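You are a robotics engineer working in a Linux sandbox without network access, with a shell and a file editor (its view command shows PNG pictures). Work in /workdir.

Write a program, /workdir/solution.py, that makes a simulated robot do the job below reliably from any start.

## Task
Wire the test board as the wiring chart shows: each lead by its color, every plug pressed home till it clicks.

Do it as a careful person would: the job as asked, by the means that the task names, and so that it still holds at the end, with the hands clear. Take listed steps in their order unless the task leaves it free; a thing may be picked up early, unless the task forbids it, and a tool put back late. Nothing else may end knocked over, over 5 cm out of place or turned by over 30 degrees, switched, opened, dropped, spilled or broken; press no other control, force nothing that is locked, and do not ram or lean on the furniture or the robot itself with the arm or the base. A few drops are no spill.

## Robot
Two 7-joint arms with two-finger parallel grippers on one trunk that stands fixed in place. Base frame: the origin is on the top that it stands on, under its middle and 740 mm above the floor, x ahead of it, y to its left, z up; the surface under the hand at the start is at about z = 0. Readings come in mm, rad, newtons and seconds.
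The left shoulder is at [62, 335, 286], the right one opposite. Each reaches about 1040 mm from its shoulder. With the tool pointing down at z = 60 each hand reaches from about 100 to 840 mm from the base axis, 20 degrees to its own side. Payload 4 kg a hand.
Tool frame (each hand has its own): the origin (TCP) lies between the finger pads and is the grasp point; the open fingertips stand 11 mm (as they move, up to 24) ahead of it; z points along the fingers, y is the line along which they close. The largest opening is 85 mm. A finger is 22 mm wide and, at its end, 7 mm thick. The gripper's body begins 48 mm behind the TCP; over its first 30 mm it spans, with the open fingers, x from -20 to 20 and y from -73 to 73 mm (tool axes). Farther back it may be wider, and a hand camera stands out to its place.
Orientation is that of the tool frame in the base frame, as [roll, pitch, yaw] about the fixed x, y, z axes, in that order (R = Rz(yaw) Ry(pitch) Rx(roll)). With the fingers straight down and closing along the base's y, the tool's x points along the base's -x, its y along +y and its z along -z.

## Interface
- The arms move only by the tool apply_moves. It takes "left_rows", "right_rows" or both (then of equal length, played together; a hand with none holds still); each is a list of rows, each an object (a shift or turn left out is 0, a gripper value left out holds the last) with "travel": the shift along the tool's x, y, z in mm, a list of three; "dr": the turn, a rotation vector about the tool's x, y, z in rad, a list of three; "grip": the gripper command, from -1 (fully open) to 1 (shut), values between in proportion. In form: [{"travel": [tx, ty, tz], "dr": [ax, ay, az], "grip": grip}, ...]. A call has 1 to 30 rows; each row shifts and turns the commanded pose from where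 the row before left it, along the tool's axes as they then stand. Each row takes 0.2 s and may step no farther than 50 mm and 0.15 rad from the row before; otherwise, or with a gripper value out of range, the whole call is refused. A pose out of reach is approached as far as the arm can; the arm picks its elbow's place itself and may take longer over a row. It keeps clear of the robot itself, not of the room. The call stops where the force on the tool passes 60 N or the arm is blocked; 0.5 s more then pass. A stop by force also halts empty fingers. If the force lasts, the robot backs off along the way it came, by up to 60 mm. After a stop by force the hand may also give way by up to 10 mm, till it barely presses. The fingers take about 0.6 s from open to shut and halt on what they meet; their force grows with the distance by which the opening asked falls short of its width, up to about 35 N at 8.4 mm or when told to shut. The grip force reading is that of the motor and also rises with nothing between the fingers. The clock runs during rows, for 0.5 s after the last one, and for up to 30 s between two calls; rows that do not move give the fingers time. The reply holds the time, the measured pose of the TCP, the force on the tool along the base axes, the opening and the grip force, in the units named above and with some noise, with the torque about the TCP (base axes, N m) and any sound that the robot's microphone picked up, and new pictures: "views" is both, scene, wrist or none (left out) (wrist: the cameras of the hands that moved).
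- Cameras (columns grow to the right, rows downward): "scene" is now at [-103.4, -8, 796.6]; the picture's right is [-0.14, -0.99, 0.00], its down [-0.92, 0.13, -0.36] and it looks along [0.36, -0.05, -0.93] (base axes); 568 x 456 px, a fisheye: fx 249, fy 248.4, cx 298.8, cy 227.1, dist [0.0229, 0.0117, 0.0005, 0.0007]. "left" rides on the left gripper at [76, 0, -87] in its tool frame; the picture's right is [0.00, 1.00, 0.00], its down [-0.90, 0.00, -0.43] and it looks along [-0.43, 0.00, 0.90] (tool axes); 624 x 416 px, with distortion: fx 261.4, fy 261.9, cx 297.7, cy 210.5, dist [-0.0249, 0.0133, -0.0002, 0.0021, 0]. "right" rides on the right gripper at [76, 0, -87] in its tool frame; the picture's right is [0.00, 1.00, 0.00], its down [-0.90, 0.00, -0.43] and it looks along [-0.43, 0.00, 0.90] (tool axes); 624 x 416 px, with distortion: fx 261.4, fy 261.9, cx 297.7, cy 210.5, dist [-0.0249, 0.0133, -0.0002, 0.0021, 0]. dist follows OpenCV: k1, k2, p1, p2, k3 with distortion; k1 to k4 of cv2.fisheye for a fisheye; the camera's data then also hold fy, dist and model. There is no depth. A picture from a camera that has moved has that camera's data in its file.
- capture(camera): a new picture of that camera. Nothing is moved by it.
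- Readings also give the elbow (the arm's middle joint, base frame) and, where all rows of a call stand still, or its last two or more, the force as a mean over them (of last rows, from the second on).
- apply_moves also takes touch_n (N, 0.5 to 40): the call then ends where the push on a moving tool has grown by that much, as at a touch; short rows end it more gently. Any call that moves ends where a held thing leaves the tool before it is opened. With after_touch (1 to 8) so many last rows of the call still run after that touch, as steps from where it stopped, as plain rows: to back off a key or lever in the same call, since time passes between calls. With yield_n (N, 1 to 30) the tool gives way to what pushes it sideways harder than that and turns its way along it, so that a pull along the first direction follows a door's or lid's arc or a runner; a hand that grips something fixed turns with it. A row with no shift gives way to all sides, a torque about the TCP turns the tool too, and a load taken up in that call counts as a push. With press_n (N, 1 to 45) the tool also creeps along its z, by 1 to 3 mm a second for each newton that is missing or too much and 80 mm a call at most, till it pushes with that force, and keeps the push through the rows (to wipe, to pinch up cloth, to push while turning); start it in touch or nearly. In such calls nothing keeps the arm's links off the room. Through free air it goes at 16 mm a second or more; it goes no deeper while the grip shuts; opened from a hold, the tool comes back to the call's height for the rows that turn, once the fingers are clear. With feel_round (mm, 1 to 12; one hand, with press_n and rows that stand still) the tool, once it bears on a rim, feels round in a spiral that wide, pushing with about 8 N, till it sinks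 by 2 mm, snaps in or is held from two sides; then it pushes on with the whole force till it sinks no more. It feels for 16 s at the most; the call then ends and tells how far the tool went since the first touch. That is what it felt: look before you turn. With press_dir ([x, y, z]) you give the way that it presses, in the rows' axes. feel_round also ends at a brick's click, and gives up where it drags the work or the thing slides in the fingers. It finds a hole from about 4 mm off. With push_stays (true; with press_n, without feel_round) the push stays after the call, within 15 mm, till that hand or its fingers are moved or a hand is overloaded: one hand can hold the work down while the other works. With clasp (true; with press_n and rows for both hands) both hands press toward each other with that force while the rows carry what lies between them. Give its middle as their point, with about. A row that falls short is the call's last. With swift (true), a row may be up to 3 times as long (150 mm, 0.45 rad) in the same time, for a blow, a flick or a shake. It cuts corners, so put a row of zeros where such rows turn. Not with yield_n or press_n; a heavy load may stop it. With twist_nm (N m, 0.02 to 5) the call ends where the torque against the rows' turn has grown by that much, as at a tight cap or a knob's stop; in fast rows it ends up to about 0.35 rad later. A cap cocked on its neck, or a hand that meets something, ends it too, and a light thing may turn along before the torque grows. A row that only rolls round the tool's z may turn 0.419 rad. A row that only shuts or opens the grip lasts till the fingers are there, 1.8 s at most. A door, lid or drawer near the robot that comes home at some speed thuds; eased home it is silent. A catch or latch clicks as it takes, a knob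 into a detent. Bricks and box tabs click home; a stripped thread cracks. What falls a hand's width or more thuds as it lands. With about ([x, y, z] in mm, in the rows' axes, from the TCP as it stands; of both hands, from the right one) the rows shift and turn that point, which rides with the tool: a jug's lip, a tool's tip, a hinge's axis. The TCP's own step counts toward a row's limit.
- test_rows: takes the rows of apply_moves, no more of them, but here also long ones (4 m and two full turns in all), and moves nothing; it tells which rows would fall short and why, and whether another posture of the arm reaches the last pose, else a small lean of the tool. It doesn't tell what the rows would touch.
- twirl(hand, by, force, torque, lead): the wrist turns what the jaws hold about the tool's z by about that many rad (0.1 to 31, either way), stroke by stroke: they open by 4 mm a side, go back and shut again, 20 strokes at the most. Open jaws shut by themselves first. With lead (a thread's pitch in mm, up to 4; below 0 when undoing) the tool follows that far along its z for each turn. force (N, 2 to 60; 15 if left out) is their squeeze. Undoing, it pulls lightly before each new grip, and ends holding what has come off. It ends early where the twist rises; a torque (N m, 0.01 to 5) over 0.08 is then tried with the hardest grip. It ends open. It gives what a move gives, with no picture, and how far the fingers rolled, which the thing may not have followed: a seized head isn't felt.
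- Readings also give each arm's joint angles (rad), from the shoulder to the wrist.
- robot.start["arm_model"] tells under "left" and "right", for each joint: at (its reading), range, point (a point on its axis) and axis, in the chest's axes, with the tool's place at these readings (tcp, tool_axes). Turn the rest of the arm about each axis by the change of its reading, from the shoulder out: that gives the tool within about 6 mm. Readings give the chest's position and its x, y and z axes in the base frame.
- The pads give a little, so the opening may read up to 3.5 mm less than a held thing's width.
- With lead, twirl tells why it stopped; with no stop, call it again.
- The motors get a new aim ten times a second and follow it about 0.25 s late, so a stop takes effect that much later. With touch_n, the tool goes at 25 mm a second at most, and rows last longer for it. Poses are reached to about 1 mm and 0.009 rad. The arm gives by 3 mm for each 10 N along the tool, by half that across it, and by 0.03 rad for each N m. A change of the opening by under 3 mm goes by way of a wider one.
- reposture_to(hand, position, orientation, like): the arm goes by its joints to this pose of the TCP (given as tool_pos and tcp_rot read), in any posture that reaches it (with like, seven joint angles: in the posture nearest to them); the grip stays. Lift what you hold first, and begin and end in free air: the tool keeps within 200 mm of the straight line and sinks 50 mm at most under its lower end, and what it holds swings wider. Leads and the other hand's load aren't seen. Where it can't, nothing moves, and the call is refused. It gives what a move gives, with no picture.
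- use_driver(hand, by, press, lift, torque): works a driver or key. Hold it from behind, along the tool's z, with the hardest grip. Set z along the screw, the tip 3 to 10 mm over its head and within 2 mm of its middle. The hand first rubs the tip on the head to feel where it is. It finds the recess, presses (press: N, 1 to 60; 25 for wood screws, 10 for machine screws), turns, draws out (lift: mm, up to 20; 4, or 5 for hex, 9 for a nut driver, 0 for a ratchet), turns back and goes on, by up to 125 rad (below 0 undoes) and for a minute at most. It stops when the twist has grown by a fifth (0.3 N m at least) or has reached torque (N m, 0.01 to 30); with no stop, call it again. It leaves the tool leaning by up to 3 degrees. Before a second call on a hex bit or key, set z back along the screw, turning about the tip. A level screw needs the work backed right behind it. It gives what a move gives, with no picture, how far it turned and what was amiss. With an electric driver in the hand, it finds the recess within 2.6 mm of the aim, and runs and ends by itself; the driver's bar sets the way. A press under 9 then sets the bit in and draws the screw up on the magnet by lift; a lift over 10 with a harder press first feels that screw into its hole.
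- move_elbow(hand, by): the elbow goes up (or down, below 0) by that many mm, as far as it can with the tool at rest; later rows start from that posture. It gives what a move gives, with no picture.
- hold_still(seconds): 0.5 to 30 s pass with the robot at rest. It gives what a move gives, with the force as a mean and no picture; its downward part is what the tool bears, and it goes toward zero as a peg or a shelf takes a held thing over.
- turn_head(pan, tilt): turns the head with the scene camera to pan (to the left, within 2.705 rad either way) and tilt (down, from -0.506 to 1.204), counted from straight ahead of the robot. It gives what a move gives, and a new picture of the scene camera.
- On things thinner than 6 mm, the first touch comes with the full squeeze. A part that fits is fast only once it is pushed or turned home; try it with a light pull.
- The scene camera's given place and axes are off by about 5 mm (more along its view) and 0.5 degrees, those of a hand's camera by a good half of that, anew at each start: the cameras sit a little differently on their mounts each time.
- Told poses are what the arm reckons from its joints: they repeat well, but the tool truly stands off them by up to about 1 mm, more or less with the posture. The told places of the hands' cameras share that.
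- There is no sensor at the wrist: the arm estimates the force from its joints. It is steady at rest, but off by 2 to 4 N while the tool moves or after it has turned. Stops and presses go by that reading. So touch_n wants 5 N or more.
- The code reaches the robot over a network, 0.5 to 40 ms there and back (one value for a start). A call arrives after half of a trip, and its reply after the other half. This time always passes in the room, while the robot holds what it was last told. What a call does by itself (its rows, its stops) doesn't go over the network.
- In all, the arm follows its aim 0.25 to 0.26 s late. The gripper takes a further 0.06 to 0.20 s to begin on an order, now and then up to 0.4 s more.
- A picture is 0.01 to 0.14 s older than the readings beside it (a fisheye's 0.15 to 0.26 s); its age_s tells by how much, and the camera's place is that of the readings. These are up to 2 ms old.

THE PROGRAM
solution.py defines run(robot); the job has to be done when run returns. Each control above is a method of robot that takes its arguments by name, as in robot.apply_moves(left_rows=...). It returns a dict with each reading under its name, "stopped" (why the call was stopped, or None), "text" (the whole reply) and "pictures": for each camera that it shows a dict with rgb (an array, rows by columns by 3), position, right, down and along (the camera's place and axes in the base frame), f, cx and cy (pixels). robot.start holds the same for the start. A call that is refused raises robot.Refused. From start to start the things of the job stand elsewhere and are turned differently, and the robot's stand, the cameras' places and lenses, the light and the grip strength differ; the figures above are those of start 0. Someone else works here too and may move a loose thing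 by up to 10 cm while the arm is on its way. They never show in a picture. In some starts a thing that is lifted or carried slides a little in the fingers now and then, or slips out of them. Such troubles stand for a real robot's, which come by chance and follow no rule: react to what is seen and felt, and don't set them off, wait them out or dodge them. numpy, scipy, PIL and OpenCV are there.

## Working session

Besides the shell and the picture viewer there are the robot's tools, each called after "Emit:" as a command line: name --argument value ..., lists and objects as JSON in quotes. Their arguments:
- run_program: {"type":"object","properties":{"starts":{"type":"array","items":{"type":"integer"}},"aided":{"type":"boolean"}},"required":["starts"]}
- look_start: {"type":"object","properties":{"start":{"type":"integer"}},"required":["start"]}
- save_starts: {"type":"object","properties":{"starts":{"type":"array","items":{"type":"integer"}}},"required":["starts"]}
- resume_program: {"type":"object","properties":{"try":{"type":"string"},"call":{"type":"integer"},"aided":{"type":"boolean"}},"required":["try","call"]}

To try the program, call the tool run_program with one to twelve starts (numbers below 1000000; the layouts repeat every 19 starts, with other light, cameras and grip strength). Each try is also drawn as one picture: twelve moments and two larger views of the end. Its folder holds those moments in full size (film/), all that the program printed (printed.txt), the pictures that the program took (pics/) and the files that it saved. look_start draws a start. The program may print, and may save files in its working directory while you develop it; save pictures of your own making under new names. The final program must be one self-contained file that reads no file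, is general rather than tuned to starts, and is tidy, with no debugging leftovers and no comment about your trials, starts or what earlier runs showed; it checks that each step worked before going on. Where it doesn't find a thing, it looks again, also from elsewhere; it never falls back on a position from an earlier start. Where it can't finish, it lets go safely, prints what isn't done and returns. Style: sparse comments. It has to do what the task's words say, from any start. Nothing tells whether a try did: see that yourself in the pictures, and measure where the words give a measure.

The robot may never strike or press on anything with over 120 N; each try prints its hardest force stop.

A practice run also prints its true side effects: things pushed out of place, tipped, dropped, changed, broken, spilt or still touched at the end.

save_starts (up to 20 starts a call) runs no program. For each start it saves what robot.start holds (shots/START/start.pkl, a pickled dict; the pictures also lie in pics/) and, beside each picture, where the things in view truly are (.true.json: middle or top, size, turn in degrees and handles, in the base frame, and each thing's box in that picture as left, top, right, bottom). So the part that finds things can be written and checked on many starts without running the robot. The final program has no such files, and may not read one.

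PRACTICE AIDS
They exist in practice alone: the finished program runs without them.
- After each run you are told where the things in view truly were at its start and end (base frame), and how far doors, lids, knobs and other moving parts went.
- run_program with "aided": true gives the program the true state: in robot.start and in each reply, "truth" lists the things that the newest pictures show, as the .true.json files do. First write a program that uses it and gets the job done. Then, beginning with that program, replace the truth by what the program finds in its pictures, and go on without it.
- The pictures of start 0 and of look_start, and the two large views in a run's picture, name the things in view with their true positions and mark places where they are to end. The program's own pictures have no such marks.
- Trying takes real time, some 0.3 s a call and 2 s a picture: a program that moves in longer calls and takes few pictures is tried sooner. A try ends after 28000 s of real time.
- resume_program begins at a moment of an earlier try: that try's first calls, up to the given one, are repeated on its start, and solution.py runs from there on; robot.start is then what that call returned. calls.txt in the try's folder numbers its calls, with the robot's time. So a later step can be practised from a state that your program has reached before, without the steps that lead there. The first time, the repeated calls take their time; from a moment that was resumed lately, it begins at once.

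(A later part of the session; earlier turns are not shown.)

```bash
cd /workdir && cat src/a_head.py src/e_arm.py dbg.py
```

```text
"""Wires the test board as its chart shows. Lengths are in mm, angles in degrees unless said otherwise."""
from contextlib import suppress
from itertools import product

import cv2
import numpy as np
from PIL import Image, ImageDraw, ImageFont
from scipy import ndimage
from scipy.optimize import least_squares, linear_sum_assignment
from scipy.sparse.csgraph import dijkstra
from scipy.spatial import cKDTree
from scipy.spatial.transform import Rotation

X, Y, Z = np.eye(3)
DOWN = np.diag([-1.0, 1.0, -1.0])
SIDE = {"left": 1, "right": -1}
PILLARS = [((60, y, 0), (60, y, 286), 55) for y in (-330, 330)]  # the arms' feet: two ends and a radius

# The board's parts, from its middle: x away from the robot, y to the left, z above the table.
BOARD_SIZE = np.array([220.0, 410.0, 12.0])
SOCKETS = {
    "PORT 1": (-58, 60, 42), "PORT 2": (-58, 29, 42), "PORT 3": (-58, -2, 42), "PORT 4": (-58, -33, 42),
    "PORT 5": (-5, 60, 42), "PORT 6": (-5, 29, 42), "PORT 7": (-5, -2, 42), "PORT 8": (-5, -33, 42),
    "POWER": (-36, -64, 42), "BATTERY": (72, -38, 44), "BUMP SWITCH": (60, -150, 38),
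    "LEFT MOTOR": (-45, 137, 45), "RIGHT MOTOR": (-45, -163, 45), "INTAKE MOTOR": (60, 137, 45),
}
PORTS, DEVICES = list(SOCKETS)[:9], list(SOCKETS)[9:]
ROUND_SOCKETS = ("POWER", "BATTERY")
SOCKET_MOUTH = np.array([9.2, 13.2])
LABELS, LABEL_SIZE = [(x, y) for x in (-81, 24) for y in (-150, 150)], np.array([15.0, 78.0])
HOUSINGS = [  # middle, size, height of the top; the last one is the bump switch with its button
    ((-36, 0), (94, 158), 42), ((72, 0), (44, 110), 44), ((-45, 149), (36, 60), 45),
    ((-45, -151), (36, 60), 45), ((60, 149), (36, 60), 45), ((66, -150), (48, 50), 38),
]

# The chart, from the middle of its lower edge: y to the left, z up its face.
CHART_SIZE, CHART_LEAN, CHART_FOOT = np.array([420.0, 300.0]), 30, 195
CHART_ROWS = 226.0 - 49 * np.arange(5)
CHART_ICON = (38, -80)
COLOURS = ("red", "yellow", "green", "blue", "white")

# A plug's frame: the origin in the middle of its body, x toward its tip, y across its width.
BODY = np.array([12.0, 8.0, 7.0])
BLADE = np.array([6.0, 6.0, 4.0])
PIN = np.array([4.5, 2.5, 2.5])
ROUND_LEAD = "red"

ALONG_TOOL = np.array([[0, 0, 1.0], [0, -1, 0], [1, 0, 0]])
LEAD_LENGTH = 420.0

GRASP_HOVER, SOCKET_HOVER, LOOP_HEIGHT = 55.0, 80.0, 285.0
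SHUT = 1.5  # the opening of an idle hand, so that no cable gets between its fingers


def turn(axis, degrees):
    return Rotation.from_rotvec(np.multiply.outer(np.radians(degrees), axis)).as_matrix()


def rotvec(matrix):
    return Rotation.from_matrix(matrix).as_rotvec()


def spin(vector):
    return Rotation.from_rotvec(vector).as_matrix()


def norm(v):
    return np.linalg.norm(v, axis=-1)


def unit(v):
    return v / np.maximum(norm(v), 1e-9)[..., None]


def heading(v):
    return np.degrees(np.arctan2(v[1], v[0]))


def leaning(yaw, lean):
    """Tool axes with the wrist leaning toward the given heading and the camera on the other side."""
    return turn(Z, yaw) @ turn(Y, lean) @ DOWN


class Pose:
    def __init__(self, p, R=np.eye(3)):
        self.p, self.R = np.array(p, float), np.array(R, float)

    def __call__(self, points):
        return np.asarray(points, float) @ self.R.T + self.p

    def __matmul__(self, other):
        return Pose(self(other.p), self.R @ other.R)

    def local(self, points):
        return (np.asarray(points, float) - self.p) @ self.R

    def inverse(self):
        return Pose(-self.p @ self.R, self.R.T)

    def shifted(self, by):
        return Pose(self.p + by, self.R)

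    def nudged(self, step):
        return self @ Pose(step[:3], spin(step[3:6]))

    def toward(self, other, share):
        return Pose(self.p + share * (other.p - self.p), self.R @ spin(share * rotvec(self.R.T @ other.R)))

    def gap(self, other):
        return norm(other.p - self.p), np.degrees(norm(rotvec(self.R.T @ other.R)))


class Trouble(Exception):
    """A step that didn't work."""


class Lost(Exception):
    """A plug has left the fingers, or isn't to be found."""


# ---------------------------------------------------------------- moving

class Link:
    """Passes calls to the robot and keeps its latest readings and all that it has heard."""

    def __init__(self, robot):
        self.robot, self.readings, self.sounds = robot, dict(robot.start), ""

    def call(self, control, **arguments):
        try:
            reply = getattr(self.robot, control)(**arguments)
        except self.robot.Refused as refusal:
            raise Trouble(f"{control} was refused: {refusal}") from None
        self.readings.update(reply)
        self.sounds += f" {reply.get('heard', '')}"
        return reply

    def heard(self, sound):
        return self.sounds.count(sound)


class Arm:
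    SWIVELS = np.arange(-60, 76, 7.5)
    WEIGHTS = np.array([1.0, 1.0, 0.6, 0.8, 0.5, 0.6, 0.8])
    SIGHT = unit(np.array([-0.22, 0.0, 1.0]))

    def __init__(self, link, room, hand):
        self.link, self.room, self.hand, self.side = link, room, hand, SIDE[hand]
        self.linkage = Linkage(link.robot.start, hand)
        self.aim = self.pose
        self.eye = self.pose.local(link.robot.start["pictures"][hand]["position"])
        self.gains, self.mount = white_balance(link.robot.start["pictures"][hand]), np.zeros(6)
        self.rest = self.rods()  # where this arm waits while the other one moves
        self.board = self.other = None
        self.hold = self.tether = None  # the plug in the fingers, and where the other end of its lead is
        self.busy = False  # from opening the fingers for a lead until they have let go of it

    def reading(self, name):
        return np.array(self.link.readings[f"{self.hand}_{name}"], float)

    @property
    def pose(self):
        return Pose(self.reading("tool_pos"), Rotation.from_euler("xyz", self.reading("tcp_rot")).as_matrix())

    @property
    def q(self):
        return self.reading("joint angles")

    @property
    def gap(self):
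        return float(np.clip(self.reading("finger_gap"), 0, 85))

    def rods(self):
        points = self.linkage.forward(self.q[None])[0][0]
        return [(points[1], points[3], 58), (points[3], points[5], 58), (points[5], points[7], 80)]

    def command(self, control, **arguments):
        reply = self.link.call(control, **arguments)
        if self.hold and self.gap < 8:
            self.aim, self.hold = self.pose, None
            raise Lost("the plug slipped out of the fingers")
        return reply

    def slide(self, *goals, gap=None, step=30.0, wait=0, **options):
        """Moves in straight lines."""
        stops = [self.aim]
        for goal in goals or [self.aim]:
            start = stops[-1]
            far, angle = start.gap(goal)
            count = int(np.clip(np.ceil(max(far / step, angle / 6)), 1, (30 - wait) // max(len(goals), 1)))
            stops += [start.toward(goal, (k + 1) / count) for k in range(count)]
        stops += stops[-1:] * wait
        rows = [{"travel": a.local(b.p).round(5).tolist(), "dr": rotvec(a.R.T @ b.R).round(7).tolist()}
                for a, b in zip(stops, stops[1:])]
        if gap is not None:
            rows[0]["grip"] = float(1 - gap / 42.5)
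        reply = self.command("apply_moves", **{f"{self.hand}_rows": rows}, **options)
        cut_short = reply["stopped"] or "out of reach" in reply["text"] or "press_n" in options
        self.aim = self.pose if cut_short else stops[-1]
        return reply

    def reach(self, *goals, **options):
        reply = self.slide(*goals, **options)
        far, angle = self.pose.gap(goals[-1])
        if far > 6 or angle > 3:
            raise Trouble(f"the {self.hand} hand fell {far:.0f} mm short ({reply['stopped'] or 'out of reach'})")
        return reply

    def lower(self, goal, tolerance):
        """Goes down gently, once more with a narrower opening if a finger lands on something, and eases off what it touches."""
        touched = self.slide(goal, step=5, touch_n=10)["stopped"]
        if self.pose.gap(goal)[0] > tolerance:
            self.slide(self.aim.shifted(3 * Z))
            self.slide(gap=min(self.gap, 19.5), wait=2)
            touched = self.slide(goal, step=3, touch_n=10)["stopped"]
            debug("narrowed", self, self.pose.p - goal.p)
        if self.pose.gap(goal)[0] > tolerance:
            raise Trouble("the fingers met something above the plug")
        if touched:
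            self.slide(self.aim.shifted(0.7 * Z))

    def look(self, reply=None):
        reply = reply or self.slide(views="wrist")
        view = View(reply["pictures"][self.hand], self.gains, self.mount)
        for low, high in hand_boxes(self.gap):
            view.hide(self.pose(box_skin(low, high, 200)))
        for rod in self.other.rods() + PILLARS:
            view.hide_rod(*rod)
        return view

    def clearances(self, q):
        """For each posture: how far the hand is from things, the arm from things and the robot, the hand above leads."""
        points, _, R = self.linkage.forward(q)
        centres, radii = hand_spheres(self.gap)
        keep = (radii > 0) | (np.arange(len(radii)) % 5 == 0)
        tips = np.concatenate([box_skin(*box, 200) for box in hand_boxes(self.gap)] + [[(8, 0, 42)]])
        centres, radii = np.r_[centres[keep], tips], np.r_[radii[keep], np.zeros(len(tips))]
        hand = points[:, 7:] + centres @ R.transpose(0, 2, 1)
        return np.stack([(self.room.distance(hand) - radii).min(1),
                         np.minimum(self.limb_clearance(q), (self.robot_distance(hand) - radii).min(1)),
                         (self.room.headroom(hand) - radii).min(1)], 1)

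    def robot_distance(self, points):
        return np.min([trunk_distance(points)] + [rod_distance(points, a, b) - r for a, b, r in self.other.rest], 0)

    def limb_clearance(self, q):
        limbs = self.linkage.spheres(q)[:, 2:]
        return np.minimum(self.room.distance(limbs), self.robot_distance(limbs)).min(1) - 52

    def postures(self, *poses):
        """Postures for the first pose from which the others are reached in straight lines, and how awkward each is."""
        first, good, slack = None, True, np.inf
        for pose in poses:
            q, exists = self.linkage.postures(pose, self.SWIVELS)
            first = q if first is None else first
            slack = np.minimum(slack, self.linkage.slack(q))
            good = good & exists & (slack > 0.05) & (abs(q - first).max(1) < 1.2) & (q[:, 5] > 0.2) & (q[:, 1] > 0.08)
            if good.any():
                good[good] = self.limb_clearance(q[good]) > 22
            if not good.any():
                break
        strain = ((self.SWIVELS - 12) / 70) ** 2 + 3 * np.maximum(0.25 - slack, 0)
        return first[good], strain[good]

    def hand_clearance(self, pose, gap):
        centres, radii = hand_spheres(gap)
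        centres = pose(centres)
        near = np.min([self.room.distance(centres), centres[:, 2], self.robot_distance(centres) - 12], 0)
        return (near - radii).min()

    def leeway(self, pose, gap):
        return min(self.hand_clearance(pose, gap), self.room.distance(pose(finger_points(gap))).min())

    def winding(self, pose):
        """A cost for having the cable, which leaves the fingers on the side away from the camera, run round the hand."""
        facing = unit(-pose.R[:2, 0]) @ unit((self.tether - pose.p)[:2])
        return max(0, np.degrees(np.arccos(np.clip(facing, -1, 1))) - 80) ** 2 / 1400

    def effort(self, a, b):
        return norm((np.asarray(a)[..., None, :] - b) * self.WEIGHTS)

    def detours(self, ends):
        """Postures by way of which the arm might get from one posture to another."""
        a, b, middle = (self.linkage.pose(q) for q in (*ends, ends.mean(0)))
        stops = [self.postures(Pose((*p[:2], max(a.p[2], b.p[2]) + rise), R))[0][::3]
                 for rise in (40, 100, 200) for p, R in ((a.p, a.R), (b.p, b.R), ((a.p + b.p) / 2, middle.R))]
        scatter = np.random.default_rng(0).normal(size=(300, 7)) * np.tile((0.15, 0.3, 0.6), 100)[:, None]
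        return np.concatenate(stops + [np.linspace(*ends, 300) + scatter])

    def route(self, goal, tethered):
        """Postures to pass through, or None."""
        ends = np.array([self.q, goal])
        needed = np.minimum(self.clearances(ends).min(0) - 3, (25, 20, 0))

        def allowed(q):
            good = (self.linkage.slack(q) > 0.02) & (self.clearances(q) >= needed).all(1)
            if tethered:
                stretch = norm(self.linkage.forward(np.r_[ends, q])[0][:, 7] - self.tether)
                good &= stretch[2:] < max(stretch[:2].max() + 15, 250)
            return good

        def free(a, b):
            path = np.linspace(a, b, int(self.effort(a, b)[0] / 0.07) + 7)[1:-1]
            return allowed(path[4::5]).all() and allowed(path).all()

        if free(*ends):
            return [goal]
        stops = self.detours(ends)
        stops = np.r_[ends, stops[allowed(stops)]]
        costs = 0.4 + self.effort(stops, stops) ** 1.3
        for _ in range(300):
            onward, way = dijkstra(costs, indices=1, return_predecessors=True)[1], [0]
            if onward[0] < 0:
                break
            while way[-1] != 1:
                way.append(onward[way[-1]])
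            blocked = [(a, b) for a, b in zip(way, way[1:]) if not free(stops[a], stops[b])]
            if not blocked:
                return list(stops[way[1:]])
            for a, b in blocked:
                alike = np.outer(*np.exp(-self.effort(stops[[a, b]], stops) ** 2 / 0.3))
                costs += 0.3 * (alike + alike.T)
                costs[a, b] = costs[b, a] = np.inf
        return None

    def travel(self, goal, postures=None, tethered=False):
        """Moves through free air, by the joints, to the cheapest of the postures that has a route."""
        options, costs = postures or self.postures(goal)
        problem = "no way is free"
        for k in np.argsort(self.effort(self.q, options) + costs)[:4]:
            try:
                stops = self.route(options[k], tethered)
                for stop in stops or []:
                    count = int(self.effort(self.q[:6].tolist() + [stop[6]], stop)[0] / 0.9) + 1
                    for q in np.linspace(self.q, stop, count + 1)[1:]:
                        self.swing(q, goal if np.allclose(q, options[k]) else self.linkage.pose(q))
                if stops:
                    return
            except Trouble as trouble:
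                problem = trouble
        raise Trouble(f"the {self.hand} hand can't get to {goal.p.round()}: {problem}")

    def swing(self, q, pose):
        reply = self.command("reposture_to", hand=self.hand, position=pose.p.tolist(), like=q.tolist(),
                             orientation=Rotation.from_matrix(pose.R).as_euler("xyz").tolist())
        arrived = not reply["stopped"] and self.pose.gap(pose)[0] < 8
        self.aim = pose if arrived else self.pose
        if not arrived:
            raise Trouble(reply["stopped"] or "it fell short")

    def viewpoint(self, target, distance, yaw, lean):
        R = leaning(yaw, lean)
        return Pose(target - R @ (distance * self.SIGHT + self.eye), R)

    def look_from(self, wishes):
        """Takes a picture from the best of these poses, each with a cost, that is easy to get to."""
        options = []
        for cost, goal in sorted(wishes, key=lambda wish: wish[0]):
            if len(options) > 2 and cost > min(option[0] for option in options):
                break
            ahead = goal([(0, 0, 0), (0, 0, -300)])[:, 0].min() > 20
            if ahead and self.room.headroom(goal(finger_points(self.gap))).min() > 0 and self.hand_clearance(goal, self.gap) > 20:
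                postures = self.postures(goal)
                if len(postures[0]):
                    options.append((cost + 0.6 * (self.effort(self.q, postures[0]) + postures[1]).min(), goal, postures))
        for _, goal, postures in sorted(options, key=lambda option: option[0])[:3]:
            with suppress(Trouble):
                self.travel(goal, postures)
                return self.look()
        raise Trouble(f"the {self.hand} camera can't get a view")

    def look_along(self, target, distance, yaw, lean):
        return self.look_from([(farther / 40 + abs(swing) / 25 + abs(tip) / 12,
                                self.viewpoint(np.asarray(target, float), distance + farther, yaw + swing, lean + tip))
                               for farther in (0, 50, 120) for swing in range(-160, 181, 20) for tip in (0, 12, -12, 24)])

    def look_at(self, target, distance, earlier=()):
        """Looks down at a point, from another direction than the earlier views did."""
        wishes = []
        for farther, yaw, lean in product((0, 50, 120), range(0, 360, 20), (-12, 12, 36)):
            goal = self.viewpoint(target, distance + farther, yaw, lean)
            back = unit(goal(self.eye) - target)
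            sameness = max([0] + [1 - norm(back - unit(view.pose.p - target)) / 0.7 for view in earlier]) ** 2
            sight = target + np.outer(np.arange(20, distance, 12), back)
            hidden = np.minimum(self.room.distance(sight), trunk_distance(sight)).min() < 12
            wishes.append((farther / 60 + 4 * sameness + 3 * hidden, goal))
        return self.look_from(wishes)

    def rise(self, height, step=14, **options):
        """Goes straight up, as far as there is room; tells why it stopped early."""
        for z in np.arange(height, self.aim.p[2] + 5, -15):
            goal = Pose((*self.aim.p[:2], z), self.aim.R)
            if len(self.postures(goal)[0]) and self.hand_clearance(goal, self.gap) > 0:
                return self.slide(goal, step=step, **options)["stopped"]
        return None

    def lift(self, height, pull=14):
        """Slowly raises what the fingers hold, and puts it back if that takes more than a light pull."""
        start = self.aim
        if self.rise(height, step=5, touch_n=pull):
            self.hold = None
            self.slide(start, step=5, touch_n=pull)
            raise Trouble("it is caught on something")

    def open(self, gap):
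        self.busy = True
        self.slide(gap=gap, wait=1)

    def park(self):
        """Waits at its own side, with the elbow out of the other arm's way."""
        goal = Pose((200, 630 * self.side, 320), leaning(125 * self.side, 0))
        if self.pose.gap(goal)[0] > 10:
            options, costs = self.postures(goal)
            elbows = self.linkage.forward(options)[0][:, 3]
            self.travel(goal, (options, costs + abs(elbows[:, 0] - 20) / 25))
        self.rest = self.rods()


import pickle,time,traceback
np.set_printoptions(precision=1,suppress=True,linewidth=200)
LOG=[]
def _truth(job,colour,near):
    c=[t for t in job.link.readings.get('truth',[]) if t['name']==colour+' plug']
    return min(c,key=lambda t:norm(near-t['centre'])) if c else None
def debug(what,job,*a):
    if what=='follow': return print('(%s %.2f)'%a,end='')
    if what=='over' and not a[1]: return
    T=f"[{job.link.readings['clock']:.0f} #{NCALL[0]}]"
    def tag(**k): LOG[-1].update(tag=what,seated=dict(job.room.seated),**k)
    if what=='survey':
        print(T,job.wiring,[(x.board.p,x.mount) for x in job.arms]); print({c:np.round(v).tolist() for c,v in job.sightings.items()})
        tag(cal={x.hand:(x.board.p,x.board.R,x.mount) for x in job.arms},chart=(job.room.chart.p,job.room.chart.R),tall=job.room.tall,low=job.room.low)
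    elif what=='inspect':
        arm,colour,plugs=a; tag(colour=colour,plugs=[(s,p.p,p.R) for s,p in plugs])
        print(T,'inspect',arm.hand[0],colour,[f'{s:.2f} {p.p} h{heading(-p.R[:,0]):.0f} {p.R[2]}' for s,p in plugs])
    elif what=='plans':
        print(T,' plans',[f'{name} {arm.hand[0]} {p[0]:.1f} {p[1]} {p[2]} cr{l.crowding(grasp(l.plug,None,*p[1])[0],(p[2]+5,18)):.1f}/{len(l.cable)}' for _,p,l,arm,name in a[0]])
    elif what=='review':
        tag(); print(T,'review %s %.2f %.1f'%a)
    elif what=='hover':
        arm,colour,p,s=a; t=_truth(job,colour,p.p); tag(colour=colour,plugs=[(s,p.p,p.R)])
        print(T,f' hover {s:.2f} {p.p} h{heading(-p.R[:,0]):.0f} {p.R[2]}',t and (t['centre'],t['yaw']+90,t['tilt']))
    elif what=='held':
        arm=a[0]; h=arm.hold
        t=_truth(job,h.colour,arm.pose.p); P=arm.pose@h.pose
        tag(hold=(h.colour,h.middle,h.slant,h.wide))
        print(T,f' held gap {arm.gap:.1f} {h.middle} {h.slant:.1f} tilt {np.degrees(np.arccos(-P.R[2,0])):.0f}',*a[1:],'true' if t else '',*((arm.pose.local(t['centre']),t['tilt'],t['yaw']) if t else ()))
    elif what=='station':
        arm,P=a; print(T,' station',arm.board.local(P.p),round(heading(-P.R[:,0])),f'w{arm.winding(P):.1f}')
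    elif what=='pivot':
        arm,r=a; print('   ',arm.reading('wrist_force'),arm.reading('grip_force'),f'lag {r:.1f}',end='')
    elif what=='push':
        arm,home,r=a; print(T,'  push',(arm.pose(arm.hold.tip)-home(arm.hold.tip))@turn(Z,heading(home.R[:,0])),arm.reading('wrist_force'),r.get('heard'),(r['stopped'] or '').split(':')[-1][:30])
    elif what=='seated':
        a[0].look(); tag(); print(T,'SEATED',list(job.room.seated.items())[-1])
    elif what=='end':
        next(job.overviews()); tag(); print(T,'END',len(job.room.seated),'cpu',round(time.process_time()),job.link.sounds.split())
    else: print(T,what,*a)
NCALL=[0]
_call=Link.call
def call(self,c,**a):
    r=_call(self,c,**a); NCALL[0]+=1
    if r.get('pictures'): LOG.append(dict(r,tag='',n=NCALL[0]))
    if (r['stopped'] and not {'touch_n','press_n'}&set(a)) or 'leant' in r['text'] or 'out of reach' in r['text'] or r.get('heard') not in (None,'snap'):
        print(f"!! [{r['clock']:.0f} #{NCALL[0]}]",c,r['stopped'],r.get('heard'),[l[:200] for l in r['text'].split('\n') if 'leant' in l or 'reach' in l])
    return r
Link.call=call
_run=run
def run(robot):
    try: _run(robot)
    except Exception: traceback.print_exc(file=__import__('sys').stdout)
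    pickle.dump((dict(robot.start),LOG),open('log.pkl','wb'))
    print(' '*2000)
```

```bash
cd /workdir && cat src/f_plan.py src/d_plug.py
```

```text
# ---------------------------------------------------------------- planning a plug's way

class Hold:
    """A plug between the fingers: its middle in the tool frame, its slant from the tool's z, and which way it is gripped."""
    STRAIGHT, ASKEW = 7.0, 21.0

    def __init__(self, colour, middle, slant, wide=True):
        self.colour, self.middle, self.slant, self.wide = colour, middle, slant, wide
        self.pose = Pose(middle, turn(Y, slant) @ ALONG_TOOL)
        sides = [0, 1, 2] if wide else [0, 2, 1]
        self.body, self.prong = BODY[sides], PIN if colour == ROUND_LEAD else BLADE[sides]
        self.tip = self.pose((BODY[0] + 2 * self.prong[0]) * X)

    def swivelled(self, slant):
        side = self.pose(box_skin(-self.body * (1, 0, 1), self.body * (1, 0, 1), 1))
        pivot = np.average(side, 0, 1e-6 + ((abs(side[:, 0]) < 11) & (side[:, 2] < finger_reach(16))))
        return Hold(self.colour, pivot + turn(Y, slant - self.slant) @ (self.middle - pivot), slant, self.wide)

    def straightened(self):
        return self.swivelled(self.STRAIGHT)

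    def upright_at(self, point, yaw):
        R = leaning(yaw, -self.slant)
        return Pose(point - R @ self.tip, R)

    def measured(self, view, tool, trust):
        """The hold that best fits the plug's edges in the hand's own picture; trust draws it toward this one."""
        down, across = (cv2.Sobel(np.log(view.rgb + 15), cv2.CV_32F, *way, ksize=1) for way in ((0, 1), (1, 0)))
        out = np.cross(Y, unit((self.middle - tool.local(view.pose.p)) * (1, 0, 1)))
        dx, dz, slants = np.mgrid[-12:12.1:0.4, -6:6.1:1.5, -30:86:2.5].reshape(3, -1)
        middles, turns = self.middle + np.outer(dx, X) + np.outer(dz, Z), turn(Y, slants) @ ALONG_TOOL

        def shown(image, x, z, beyond, ys):
            return sample(image, view.project(tool((middles + turns @ (x, 0, z) + beyond * out)[:, None] + np.outer(ys, Y))))

        def edge(*where, slope=down):
            steep = norm(shown(slope, *where))
            return 0.1 + (steep / (steep + 0.25)).mean(1)

        length, half, thick = self.body - 1.3
        if self.colour == ROUND_LEAD:
            tip, stem = edge(18.5, 0, 1.9, (0,)), edge(17, 0, 0, (-2.5, 2.5), slope=across)
        else:
            _, y, z = self.prong - (0, 0.5, 1)
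            tip, stem = edge(24, z, 0, (-1.5, 0, 1.5)), edge(21, z, -1, (-y, y), slope=across)
        front, ridge = edge(length, thick, 0.2, (-5, -2, 2, 5)), edge(-length, thick, -0.5, (-5, 5))
        sides, collar = (0.7 - half, half - 0.7), edge(-23, 2.3, -0.4, (0,))
        back = np.where(slants < 50, edge(-length, -thick, -1.8, sides), edge(-length, thick, -2, sides))
        sleeve = np.max([edge(x, 5.9 + 0.15 * x, -1.1, (0,)) for x in range(-20, -13, 2)], 0)
        face = np.max([edge(x, self.body[2], -1, (0,)) for x in range(-8, 5, 2)], 0)
        beside_cable = shown(matte(view, self.colour, 2), -27, 0, -1, (-3.2, 3.2)).mean(1) * (self.colour != "white")
        fit = np.log(front * back * collar * (tip * stem * ridge) ** 0.4) - 0.8 * sleeve - face - 2 * beside_cable
        k = (fit - (dx / 8) ** 2 - (dz / 4) ** 2 - trust * np.hypot(1, (slants - self.slant) / 15)).argmax()
        return Hold(self.colour, middles[k], slants[k], self.wide)


def grasp(plug, colour, lean, height, roll=0):
    """The tool's pose on a plug, leaning over its cable with the fingertips that high above its underside, and the hold."""
    pitch = np.clip(np.degrees(np.arcsin(plug.R[2, 0])), -50, 0 if plug.p[2] < 13 else 30)
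    frame = Pose(plug.p, turn(Z, heading(plug.R[:, 0])) @ turn(Y, -pitch) @ turn(X, roll))
    if frame.p[2] < rest_height(frame) + 5:
        frame.p[2] = rest_height(frame)
    R = leaning(180, lean)
    tool = Pose(np.array([-15 + 0.28 * lean, 0, height - BODY[2]]) - R @ (-11, 0, finger_reach(16)), R)
    return frame @ tool, Hold(colour, tool.inverse().p, 90 - lean)


def insertions(arm, name, hold, yaws=None):
    """Ways to stand a held plug in a socket: the yaw, and the postures above it with their costs."""
    turns = range(0, 360, 30) if name in ROUND_SOCKETS else (0, 180) if hold.wide else (90, 270)
    ways = []
    for yaw in yaws or heading(arm.board.R[:, 0]) + np.array(turns):
        home = hold.upright_at(arm.board(SOCKETS[name]) - 2 * hold.prong[0] * Z, yaw)
        leeway = arm.leeway(home, 22)
        options, costs = arm.postures(arm.room.above(home, SOCKET_HOVER), home)
        if leeway > -0.5 and len(options):
            ways.append((yaw, options, costs + max(0, 6 - leeway) / 3 + arm.winding(home)))
    return ways


def usual_insertions(arm, name, colour):
    return insertions(arm, name, grasp(Pose((0, 0, 0)), colour, 46, 1)[1].straightened())


def stations(arm, hold):
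    """Ways to straighten a plug: its prong rests against a housing while the hand turns round it.
    Gives the poses of that turn, the step back from the housing and a cost."""
    stages = [hold.swivelled(slant) for slant in np.linspace(hold.slant, Hold.STRAIGHT, 5)]
    for middle, size, top in HOUSINGS[:-1]:
        for point, outward in zip(*outline(middle, np.array(size, float), top, 25, 16)):
            point, back, arc = arm.board(point), 7 * arm.board.R @ outward, []
            for stage in stages:
                R = leaning(heading(back), max(32 - stage.slant, -24))
                arc.append(Pose(point - R @ (stage.tip + stage.prong[2] * stage.pose.R[:, 2]), R))
            fingers = arc[0](finger_points(16)) - point
            depth = np.min(fingers[fingers @ unit(back) < 1, 2] - 3, initial=12)
            arc = [pose.shifted(-depth * Z) for pose in arc]
            body = np.r_[arc[0](hold.pose(box_skin(-BODY, BODY, 8))), arc[0](finger_points(16)), arc[-1](finger_points(16))]
            ends = [pose.shifted(by) for pose in (arc[0], arc[-1]) for by in (0, back)]
            if depth > 4 and arm.room.distance(body + back).min() > 2.5 and min(arm.hand_clearance(end, 16) for end in ends) > 8:
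                crowding = sum(max(0, 1 - norm(arm.room.socket(name) - point) / 110) for name in arm.room.seated)
                yield arc, back, 2 * crowding + arm.winding(arc[0])


def chain(arm, postures, ways):
    """For each posture, the cost of going on to the cheapest of these insertions."""
    return np.min([(arm.effort(postures, options) + costs).min(-1) for _, options, costs in ways], 0)


def brushing(tool, cable):
    """How far the hand pushes a cable down on its way to this pose."""
    centres, radii = hand_spheres(32)
    apart = cable[:, None] - tool(centres)
    under = (radii + 7) ** 2 - norm(apart[..., :2]) ** 2
    return np.max((apart[..., 2] + np.sqrt(abs(under)))[under > 0], initial=0)


def plan_grasp(arm, end, name, best_lean):
    """The cheapest way to take a plug for a socket: its cost, style, opening and postures."""
    onward, plans = usual_insertions(arm, name, end.colour), []
    for lean, height in product((54, 46, 38, 30, 22), (1.3, 5)) if onward else ():
        tool, _ = grasp(end.plug, end.colour, lean, height)
        hover = arm.room.above(tool, GRASP_HOVER)
        options, costs = arm.postures(hover, tool)
        for gap in (32, 26, 22) if len(options) else ():
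            leeway = arm.leeway(tool, gap)
            if leeway < 0.5 or arm.hand_clearance(hover, gap) < 8:
                continue
            centres, radii = hand_spheres(gap)
            clutter = (arm.room.clutter_distance(tool(centres)) - radii).min()
            cost = (abs(lean - best_lean) / 16 + (height > 2) + (32 - gap) ** 2 / 110 + max(0, 5 - leeway) / 4
                    + np.clip(4 - clutter, 0, 8) / 6 + end.crowding(tool, (gap + 5, 18)) + brushing(tool, end.cable) / 20)
            ahead = costs + chain(arm, options, onward)
            plans.append((cost + (0.2 * arm.effort(arm.q, options) + ahead).min(), (lean, height), gap, (options, 3 * ahead)))
    return min(plans, key=lambda plan: plan[0], default=None)


def plan_tow(arm, end, tried):
    """The cheapest way to pinch a plug in a tight place, or its cable: the cost, pose, opening and postures."""
    cable, plans = np.r_[end.plug([(-23, 0, 0)]), end.cable[:End.OWN]], []
    spots = [(end.plug.p + 9 * Z, end.plug.R[:, 0], (30, 23), 0.5)]
    spots += [(cable[k], cable[k - 1] - cable[k + 1], (36, 24, 13), k / 6) for k in range(1, len(cable) - 2, 2)]
    for (spot, along, gaps, cost), flip, lean in product(spots, (0, 180), (0, 20, -20, 40)):
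        R = leaning(heading(-along) + flip, lean)
        deepest = Pose(spot - R @ (-8 * np.sign(lean), 0, finger_reach(10)) - min(14, spot[2] - 1) * Z, R)
        options, costs = arm.postures(arm.room.above(deepest, GRASP_HOVER), deepest)
        for narrower, gap in enumerate(gaps) if len(options) else ():
            for raised in np.arange(0, min(14, spot[2] - 1) + 0.1, 2):
                tool = deepest.shifted(raised * Z)
                if arm.leeway(tool, gap) > 0 and (leeway := arm.leeway(tool.shifted(5 * Z), gap)) > 1.5:
                    doubt = narrower / 2 + abs(lean - 5) / 30 + max(0, 4 - leeway) / 3 + brushing(tool, end.cable) / 20
                    doubt += 1.5 * end.crowding(tool, range(gap + 3, 0, -12)) + sum(3 * (norm(tool.p - place) < 10) for place in tried)
                    plans.append((cost + doubt + (0.2 * arm.effort(arm.q, options) + costs).min(), tool, gap, (options, costs)))
                    break
    return min(plans, key=lambda plan: plan[0], default=None)


def open_spots(room):
    """Places on the table, and how much room each has."""
    spots = Room.grid(BODY[2])[::5, ::5].reshape(-1, 3)
    spots = spots[(spots[:, 0] > 120) & (norm(spots - room.board.p) < 440)]
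    return spots, np.min([room.distance(spots), room.clutter_distance(spots) + 10, trunk_distance(spots) - 25], 0)


def resting_places(arm, carried, axes, cover, takers):
    """Poses, with their postures, that lay a plug where it is easy to take; carried is its pose in the tool frame."""
    room = arm.room
    spots, space = open_spots(room)
    spots = spots[(space > 45) & (norm(spots - arm.tether) < 250)]
    around = np.concatenate([radius * turn(Z, np.arange(0, 360, 8))[:, 0] for radius in (12, 22, 32)])
    effort = norm(spots - arm.pose(carried.p)) / 70 + np.minimum(cover(spots[:, None] * (1, 1, 0.4) + around).sum(1) / 2, 3)
    lowest = (np.r_[finger_points(16), carried(box_skin(-BODY, BODY + 10 * X, 99))] @ axes[2]).min()
    wishes = []
    for (spot, cost), yaw in product(zip(spots, effort), range(-150, 181, 30)):
        R = turn(Z, yaw) @ axes
        back = unit(-(R @ carried.R)[:2, 0])
        cost += abs(yaw) / 70 + 1 - back @ unit((arm.tether - spot)[:2])
        wishes.append((cost, spot, heading(-back), Pose((*(spot - R @ carried.p)[:2], 2 - lowest), R)))
    for _, spot, ahead, tool in sorted(wishes, key=lambda wish: wish[0])[:2000]:
        grasps = [grasp(Pose(spot, turn(Z, ahead + off)), None, 42, 1.3)[0] for off in (0, -25, 25)]
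        if all(arm.hand_clearance(pose, 32) > 6 for pose in grasps + [tool]):
            postures = arm.postures(room.above(tool, GRASP_HOVER), tool)
            if len(postures[0]) and any(all(len(hand.postures(pose)[0]) for pose in grasps) for hand in takers):
                yield tool, postures


# ---------------------------------------------------------------- plugs

def hue_match(rgb, colour):
    r, g, b = np.moveaxis(np.log(rgb + 20), -1, 0)
    if colour == "red":
        return (r - g - abs(g - b)) / 0.55
    if colour == "yellow":
        return (g - b - 1.5 * abs(r - g)) / 0.46
    if colour == "green":
        return np.minimum(0.7 * (g - r), g - b) / 0.27
    return (b - g - 0.6 * abs(g - r)) / 0.29


def matte(view, colour, scale):
    """About 1 where a lead of that colour shows and 0 elsewhere; scale is in pixels for each mm."""
    if colour != "white":
        return np.float32(np.clip(hue_match(view.rgb, colour) - 0.15, 0, 1.1) / 0.85)
    blue = view.rgb[..., 2]
    usual = np.median(blue[view.open > 0])
    speckle = 255 * (np.indices(blue.shape).sum(0) % 2)
    ground = cv2.medianBlur(np.uint8(np.where((view.open > 0) & (blue > 0.55 * usual), blue, speckle)), 2 * int(45 * min(scale, 2)) + 1)
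    ground = np.clip(ground, 0.7 * usual, 1.6 * usual) + 20
    light = (np.log((blue + 20) / ground) - 0.04) / np.clip(np.log(260 / ground), 0.15, 0.38)
    vivid = np.ptp(view.rgb, axis=2) / (view.rgb.max(2) + 20)
    return np.float32(np.clip(light, 0, 1.3)) * ramp(vivid, 0.33, 0.22)


def plug_edges():
    """Points on the body's edges with each edge's direction and the normals of its two faces."""
    rows = []
    for along, one, two in ((X, Y, Z), (Y, X, Z), (Z, X, Y)):
        for a in (one, -one):
            for b in (two, -two):
                shares = (-0.75, -0.25, 0.25, 0.75) if along[0] else (-0.65, 0.65)
                rows += [((a + b + share * along) * BODY, along, a, b) for share in shares]
    return np.moveaxis(np.array(rows), 1, 0)


def plug_contour(eye, places, turns, colour, edges=plug_edges()):
    """The outline of plugs in their own frame: points, tangents, outward directions and weights.
    Of a white plug only the upper face stands out from the table."""
    points, tangents, a, b = edges
    eyes = np.einsum("ni,nij->nj", eye - places, turns)
    sight = unit(eyes[:, None] - points)
    across = np.cross(tangents, sight)
    if colour == "white":
        top = np.eye(3)[abs(turns[:, 2]).argmax(1)] * turns[:, 2]
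        shows_a, shows_b, weights = top @ a.T > 0, top @ b.T > 0, 1 - a[:, 0]
    else:
        shows_a, shows_b, weights = (sight * a).sum(-1) > 0, (sight * b).sum(-1) > 0, 1
    weights = weights * norm(across) * (shows_a != shows_b)
    outward = unit(across) * np.sign((across * np.where(shows_a[..., None], b, a)).sum(-1))[..., None]
    rounding = 1.3 * (abs(outward).sum(-1, keepdims=True) - 1)
    depth, radius = np.repeat([[-17.0, -19.5, -22.0, -27.0], [3.4, 3.0, 2.6, 2.0]], 2, 1)
    side = np.cross(X, unit(eyes))[:, None] * np.tile([1, -1], 4)[:, None]
    sleeve = depth[:, None] * X + radius[:, None] * unit(side)
    return (np.concatenate([points - rounding * outward, sleeve], 1), np.r_[tangents, [X] * 8],
            np.concatenate([outward, unit(side)], 1), np.concatenate([weights, 0.8 * norm(side) ** 2], 1))


def plug_scores(view, image, colour, places, turns, margin):
    """How well plugs at these poses match a matte, and how much of each is in view."""
    points, _, outward, weights = plug_contour(view.pose.p, places, turns, colour)
    inner, outer = (view.project(places[:, None] + (points + d * outward) @ turns.transpose(0, 2, 1)) for d in (-margin, margin))
    seen = weights * (np.minimum(sample(view.open, inner), sample(view.open, outer)) > 0.99)
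    contrast = np.minimum(sample(image, inner) - sample(image, outer), 0.8) / 0.8
    solid = np.minimum(sample(image, view.project(places)) / 0.5, 1)
    return solid * (seen * contrast).sum(1) / weights.sum(1), seen.sum(1) / weights.sum(1)


def fit_plug(views, mattes, colour, pose, prior, spans=(4, 3, 2, 1.5)):
    def misses(step):
        moved = pose.nudged(step)
        return np.concatenate([((view.project(moved(points)) - pixels) * normals).sum(1) * weights
                               for view, (points, pixels, normals, weights) in zip(views, steps)] + [prior(moved)])

    for span in spans:
        steps = []
        for view, image in zip(views, mattes):
            (points,), tangents, (outward,), (weights,) = plug_contour(view.pose.p, pose.p[None], pose.R[None], colour)
            pixels, normals, clear = find_steps(view, image, pose(points), tangents @ pose.R.T, outward @ pose.R.T,
                                                np.clip(span * view.scale(pose.p), 1, 12))
            steps.append((points, pixels, normals, np.sqrt(weights) * ramp(clear, 0.06, 0.3)))
        pose = pose.nudged(least_squares(misses, np.zeros(6), loss="soft_l1", f_scale=0.7,
                                         x_scale=(1, 1, 1, 0.1, 0.1, 0.1), max_nfev=12).x)
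    return pose


def rest_height(pose):
    up = abs(pose.R[2])
    return max(up @ BODY, up @ (23, 2.5, 3))


def lying(pose):
    """How unlike a plug that lies on one of its faces a pose is."""
    up, lowest = pose.R[2], pose.p[2] - rest_height(pose)
    return np.array([2 * min(lowest, 0), lowest / 12 + 2 * np.tanh(lowest / 3), 5 * up[0], 5 * up[1] * up[2]])


def trace_lead(views, mattes, plug, steps):
    """Follows the cable from a plug in steps of 6 mm: its points, and how clearly each shows."""
    ring = np.radians(np.arange(0, 360, 45))
    bends = np.concatenate([[(0, 0)]] + [bend * np.c_[np.cos(ring), np.sin(ring)] for bend in (0.13, 0.3, 0.6)])
    paths, shows, totals = plug([[(-17, 0, 0), (-23, 0, 0)]]), np.zeros((1, 0)), np.zeros(1)
    for step in range(steps):
        along = unit(paths[:, -1] - paths[:, -2])
        across = unit(np.cross(along, (0.01, 0.02, 1)))
        ways = unit(along[:, None] + bends @ np.stack([across, np.cross(along, across)], 1))
        points = paths[:, -1:] + 6 * ways
        ridges = []
        for view, image in zip(views, mattes):
            aside = 5 * unit(np.cross(ways, points - view.pose.p))
            middle, one, other = (sample(image, view.project(points + d)) for d in (0, aside, -aside))
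            ridges.append(np.where(view.sees(points), ramp(middle - (one + other) / 2, 0, 0.6), 0.3))
        show = (np.min(ridges, 0) + np.mean(ridges, 0)) / 2
        total = (totals[:, None] + show - min(1 + step / 2, 2.5) * norm(bends) ** 2 + np.minimum(points[..., 2], 0)).ravel()
        order = np.argsort(-total)
        distinct = np.unique(np.round(points.reshape(-1, 3)[order] / 1.5), axis=0, return_index=True)[1]
        parent, bend = np.divmod(order[np.sort(distinct)[:40]], len(bends))
        paths = np.concatenate([paths[parent], points[parent, bend][:, None]], 1)
        shows, totals = np.c_[shows[parent], show[parent, bend]], total[parent * len(bends) + bend]
    return paths[0, 2:], shows[0]


def find_plugs(views, colour, allowed):
    """Poses of the plugs of one colour that the last view shows where allowed(points) holds, the clearest first."""
    def scores(places, turns, margin):
        score, seen = np.array([plug_scores(v, m, colour, places, turns, margin) for v, m in zip(views, mattes)]).sum(0)
        return score / np.maximum(seen, 0.6 + 0.2 * len(views))

    mattes = [matte(view, colour, view.focal[0] / view.pose.p[2]) for view in views]
    view, heights = views[-1], (7, 12, 19, 27, 35, 43, 51, 60)
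    pixels = np.moveaxis(np.indices(view.open.shape)[::-1], 0, -1)
    thick = ndimage.distance_transform_edt(mattes[-1] * view.open > 0.35)
    pixels, thick = pixels[thick > 2], thick[thick > 2]
    if not len(pixels):
        return []
    ground = view.at_height(pixels, BODY[2])
    thick = thick * view.pose.local(ground)[:, 2] / view.focal[0]
    order = [k for k in np.argsort(-thick) if 4.5 < thick[k] < 18]
    seeds = pixels[order][np.unique(np.round(ground[order, :2] / 4), axis=0, return_index=True)[1]]
    places = np.concatenate([view.at_height(seeds, z) for z in heights]) if len(seeds) else np.zeros((0, 3))
    places = places[allowed(places)]
    for other, image in zip(views, mattes):
        places = places[~other.sees(places) | (sample(cv2.blur(image, (3, 3)), other.project(places)) > 0.35)]
    if not len(places):
        return []
    turns = np.r_[turn(Z, np.arange(0, 360, 15.0)), turn(Z, np.arange(0, 360, 24.0)) @ turn(Y, 50)]
    table = np.array([scores(places, np.broadcast_to(R, (len(places), 3, 3)), 3.0) for R in turns]) - places[:, 2] / 600
    table += np.outer(turns[:, 2, 0], np.where(places[:, 2] > 15, 0.06, 1))
    found, left = [], table.max(0)
    for _ in range(8):
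        k = left.argmax()
        if left[k] < 0.25:
            break
        for R in turns[table[:, k].argmax()] @ turn(Z, [0, 180]):
            pose = fit_plug(views, mattes, colour, Pose(places[k], R), lying)
            cable = trace_lead(views, mattes, pose, 6)[1].mean()
            doubt = max(pose.p[2] - 30, 0) / 200 + (0.2 if colour == "white" else 0.05) * pose.R[2, 0] ** 2
            found.append((scores(pose.p[None], pose.R[None], 1.8)[0] * (0.5 + 0.5 * ramp(cable, 0.1, 0.6)) - doubt, pose))
        left[norm(np.cross(places - places[k], unit(places[k] - view.pose.p))) < 9] = 0
    plugs = []
    for score, pose in sorted(found, key=lambda f: -f[0]):
        sight = unit(pose.p - view.pose.p)
        if score > 0.25 and allowed(pose.p[None])[0] and all(norm(np.cross(pose.p - other.p, sight)) > 13 for _, other in plugs):
            plugs.append((score, pose))
    return plugs


def standing_plug(views, colour, board, name):
    """How clearly a plug of this colour stands in a socket, and how far it stands above its home."""
    mattes = [matte(view, colour, view.scale(board(SOCKETS[name]))) for view in views]
    yaws = (0, 30, 60, 90, 120, 150) if name in ROUND_SOCKETS else (0,)
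    x, y, proud, yaw = np.array(list(product((-1.5, 0, 1.5), (-1.5, 0, 1.5), range(-2, 11), yaws))).T
    places, turns = board(SOCKETS[name] + np.c_[x, y, BODY[0] + proud]), board.R @ turn(Z, yaw) @ turn(Y, 90)
    score, seen = np.sum([plug_scores(v, m, colour, places, turns, 1.8) for v, m in zip(views, mattes)], 0)
    score = score / np.maximum(seen, 1)
    return score.max(), proud[score > score.max() - 0.03].mean()


class End:
    """A lead's loose end as some views show it: the plug, its cable and the other leads round it."""
    OWN = 16

    def __init__(self, views, colour, plug):
        self.views, self.colour, self.plug = views, colour, plug
        self.mattes = {c: [matte(view, c, view.scale(plug.p)) for view in views] for c in COLOURS}
        cable, shows = trace_lead(views, self.mattes[colour], plug, 30)
        self.cable = cable[np.cumsum(shows < 0.4) < 6]
        self.own = [np.zeros_like(view.open) for view in views]
        for view, own in zip(views, self.own):
            for low, high in (((-13.5, -9.3, -8.3), (13.5, 9.3, 8.3)), ((-30, -4, -4), (0, 4, 4)), ((0, -8, -6), (26, 8, 6))):
                cv2.fillConvexPoly(own, cv2.convexHull(np.int32(view.project(plug(box_skin(low, high, 99))).round())), 1)
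            line = np.int32(view.project(np.r_[plug([(-23, 0, 0)]), self.cable[:self.OWN]]).round())
            cv2.polylines(own, [line], False, 1, int(min(8 * view.scale(plug.p), 30)) + 1)
            own[:] = cv2.dilate(own, disc(1))

    def cover(self, points):
        """How surely points lie in a lead, other than in this end."""
        votes, seen = [], []
        for k, (view, own) in enumerate(zip(self.views, self.own)):
            pixels, sees = view.project(points), view.sees(points)
            behind = sample(own, pixels) > 0.5
            shows = np.array([sample(self.mattes[c][k], pixels) > 0.5 for c in COLOURS])
            votes.append(np.where(sees, np.where(behind, 0.4, shows), 1))
            seen.append(sees & ~behind)
        return np.min(votes, 0).max(0) * np.any(seen, 0)

    def crowding(self, tool, gaps):
        """A cost for leads that lie where the fingers are at these openings; a cable flat on the ground counts less."""
        fingers = tool(np.concatenate([finger_points(gap) for gap in gaps]))
        fingers = np.r_[fingers, fingers + 3 * Z]
        return 2.2 * np.log1p(self.cover(fingers) @ np.where(fingers[:, 2] > self.plug.p[2], 1, 0.4) / 20)

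    def overlying(self):
        """The colours of the leads that lie across this one."""
        path = np.r_[self.plug([(-12, 0, 0), (-18, 0, 0), (-23, 0, 0)]), self.cable]
        points, counts = np.linspace(path[:-1], path[1:], 4, endpoint=False), dict.fromkeys(COLOURS, 0)
        for k, view in enumerate(self.views):
            aside = unit(np.cross(np.diff(path, axis=0), path[1:] - view.pose.p))
            own = np.max([sample(self.mattes[self.colour][k], view.project(points + d * aside)) for d in range(-2, 3)], 0)
            gaps = points[(own < 0.4) & view.sees(points)]
            for colour in COLOURS if len(gaps) else ():
                counts[colour] += min((sample(self.mattes[colour][k], view.project(gaps)) > 0.6).sum(), 2)
        return {colour for colour, count in counts.items() if count > 2}

    def follow(self, view):
        """Finds the plug again in a closer view; True if it shows there."""
        def score(pose):
            (match,), (seen,) = plug_scores(view, image, self.colour, pose.p[None], pose.R[None], 1.8)
            return match / max(seen, 0.7)

        def level(pose):
            return np.r_[lying(pose), pose.p[2] - old.p[2]]

        old, image = self.plug, matte(view, self.colour, view.scale(self.plug.p))
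        best = fit_plug(self.views + [view], self.mattes[self.colour] + [image], self.colour, old, lying)
        if score(best) < 0.9:
            x, y, yaw = np.mgrid[-21:22:3, -21:22:3, -40:41:10].reshape(3, -1)
            places, turns = old.p + np.outer(x, X) + np.outer(y, Y), turn(Z, yaw) @ old.R
            k = (plug_scores(view, image, self.colour, places, turns, 3.0)[0] - np.hypot(x, y) / 150).argmax()
            moved = fit_plug([view], [image], self.colour, Pose(places[k], turns[k]), level)
            best = moved if score(moved) > score(best) + 0.08 else best
        debug("follow", None, best.p - old.p, score(best))
        if score(best) > 0.45:
            self.plug = best
        return self.plug is best
```

```bash
cd /workdir && cat sm.sh; cat t_h.py; cat hd.py; cat lg.py | head -40; N=120 ./sm.sh 028 69 | cut -c1-190
```

```text
#!/bin/bash
p=$1; shift
for s in "$@"; do echo "== $s"; ./pr2.sh ${p}_start$s | grep -v ' held \| push \|station\| hover \|inspect\| plans \|REVIEW\|^{\|PORT 2.), \|All leads\|END\|had to be moved' | sed 's/^([^)]*)//; s/^\[[0-9]* #/[#/; s/\([0-9]\)\.[0-9]* /\1 /g; s/\.0\([],]\)/\1/g; s/np.float64//g' | awk '/SEATED/{gsub(/[^A-Za-z0-9 ]/,""); printf "%s%s ", substr($3,1,2), ($3=="PORT"?$4:""); next} / tow /{printf "%s ", $0; next} /pinched/{printf "pinched %s ", $NF; next} {print}' | uniq -c | sed 's/^ *1 //' | cut -c1-200 | head -${N:-40}; echo; done
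from hd import *
import time
res=[]
for run in sys.argv[1:]:
    job,log,V=setup(run); prev=None
    for r in log:
        if r['tag']!='held': continue
        h=hand(r); T=toolpose(r,h); t=tplug(r,r['hold'][0],T.p)
        if t is None: continue
        m=T.local(t['centre']); lean=np.degrees(np.arctan2(T.R[2,0],-T.R[2,2]))
        H=Hold(*r['hold'][:3],r['hold'][-1])
        if abs(lean+8)<1: H=prev
        t0=time.process_time(); prev=F=H.measured(V(r),T,0.4); t0=time.process_time()-t0
        ts=min(t['tilt']-lean,-t['tilt']-lean,key=lambda s:abs(s-F.slant)); tip=Hold(H.colour,m,ts,H.wide).tip
        e=[F.slant-ts,*(F.tip-tip)[[0,2]]]; res.append([H.slant>30,*e])
        if abs(e[0])>6 or norm(np.array(e[1:]))>4: print(run[-2:],r['n'],H.colour,f'{H.slant:.0f} {ts:.0f}',np.array(e))
res=np.array(res)
for k in (1,0): print(res[res[:,0]==k].mean(0),res[res[:,0]==k].std(0),t0)
from lg import *
from data import mkview,toolpose,hand
from sol import *
np.set_printoptions(precision=1,suppress=True,linewidth=200)
def calof(log): return [r for r in log if 'cal' in r][0]['cal']
def tplug(r,c,near):
    c=[t for t in r.get('truth',[]) if t['name']==c+' plug']
    return min(c,key=lambda t:norm(np.array(t['centre'])-near)) if c else None
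def helds(runs):
    for run in runs:
        st,log=L(run); cal=calof(log)
        for r in log:
            if r['tag']=='held':
                h=hand(r); T=toolpose(r,h); t=tplug(r,r['hold'][0],T.p)
                if t is None or norm(T.local(t['centre']))>45: continue
                lean=np.degrees(np.arctan2(T.R[2,0],-T.R[2,2]))
                yield run,r,mkview(r,cal[h][2]),T,T.local(t['centre']),t['tilt'],lean
import os
def setup(run):
    st,log=L(run); e=[r for r in log if 'cal' in r][0]; cal=e['cal']
    if run.startswith('012'):
        f=f'v/cal_{run}.pkl'
        if not os.path.exists(f):
            for h in SIDE:
                rs=[r for r in log if hand(r)==h][4:8]
                b,m,_=calibrate([mkview(r) for r in rs],[toolpose(r,h) for r in rs],rs[0][h+'_finger_gap'],Pose(*cal[h][:2]).shifted((0,0,-cal[h][0][2]))); cal[h]=(b.p,b.R,m)
            pickle.dump(cal,open(f,'wb'))
        e['cal']=cal=pickle.load(open(f,'rb'))
    class Rb: start=st
    job=Job(Rb); room=job.room
    for a in job.arms: a.board=Pose(*cal[a.hand][:2]); a.mount=cal[a.hand][2]
    room.board=job.left.board.toward(job.right.board,.5); room.chart=Pose(*e['chart']); room.wall=room.chart.p[0]+CHART_FOOT; room.tall,room.low=e['tall'],e['low']
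    job.wiring=dict(red=('BATTERY','POWER'),yellow=('LEFT MOTOR','PORT 2'),green=('RIGHT MOTOR','PORT 3'),blue=('INTAKE MOTOR','PORT 5'),white=('BUMP SWITCH','PORT 8'))
    def V(r,wb=True): return mkview(r,cal[hand(r)][2],gains=getattr(job,hand(r)).gains if wb else np.ones(3))
    return job,log,V
def at(job,log,n):
    r=[r for r in log if r['n']<=n][-1]; job.link.readings.update(r)
    s=[x for x in log if x['n']<=n and 'seated' in x]; job.room.seated=dict(s[-1]['seated'])
    for a in job.arms: a.aim=a.pose
    return r
import pickle,sys,cv2,numpy as np
from mont import tile,save
def L(run): return pickle.load(open(f'runs/{run}/log.pkl','rb'))
def show(out,items,cols=3,scale=1.0):
    ims=[]
    for r in items:
        for h,p in r['pictures'].items():
            im=cv2.resize(np.ascontiguousarray(p['rgb']).astype(np.uint8),None,fx=scale,fy=scale,interpolation=cv2.INTER_CUBIC)
            cv2.putText(im,f"{r['n']} {r['tag']} {h}",(5,20),0,.6,(255,0,255),2); ims.append(im)
    save('v/'+out+'.png',tile(ims,cols))
if __name__=='__main__':
    out,scale,cols=sys.argv[1],float(sys.argv[2]),int(sys.argv[3]); items=[]
    for a in sys.argv[4:]:
        run,sel=a.split(':'); st,log=L(run)
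        for s in sel.split(','):
            if '-' in s: lo,hi=map(int,s.split('-')); items+=[r for r in log if lo<=r['n']<=hi]
            else: items+=[r for r in log if r['tag']==s or str(r['n'])==s]
    show(out,items,cols,scale); print([(r['n'],r['tag']) for r in items])
== 69
PO BA IN PO5 The white lead: the plug didn't click into BUMP SWITCH.
[#298] laid [440 -181 27.2] 150 15.9
The white lead: the plug didn't click into BUMP SWITCH.
[#387] laid [481 -239 26.3] 150 15.9
BU [#453] regrip [(22.0), (-22.0)] 20.8
PO8 LE PO2 RI PO3 
```

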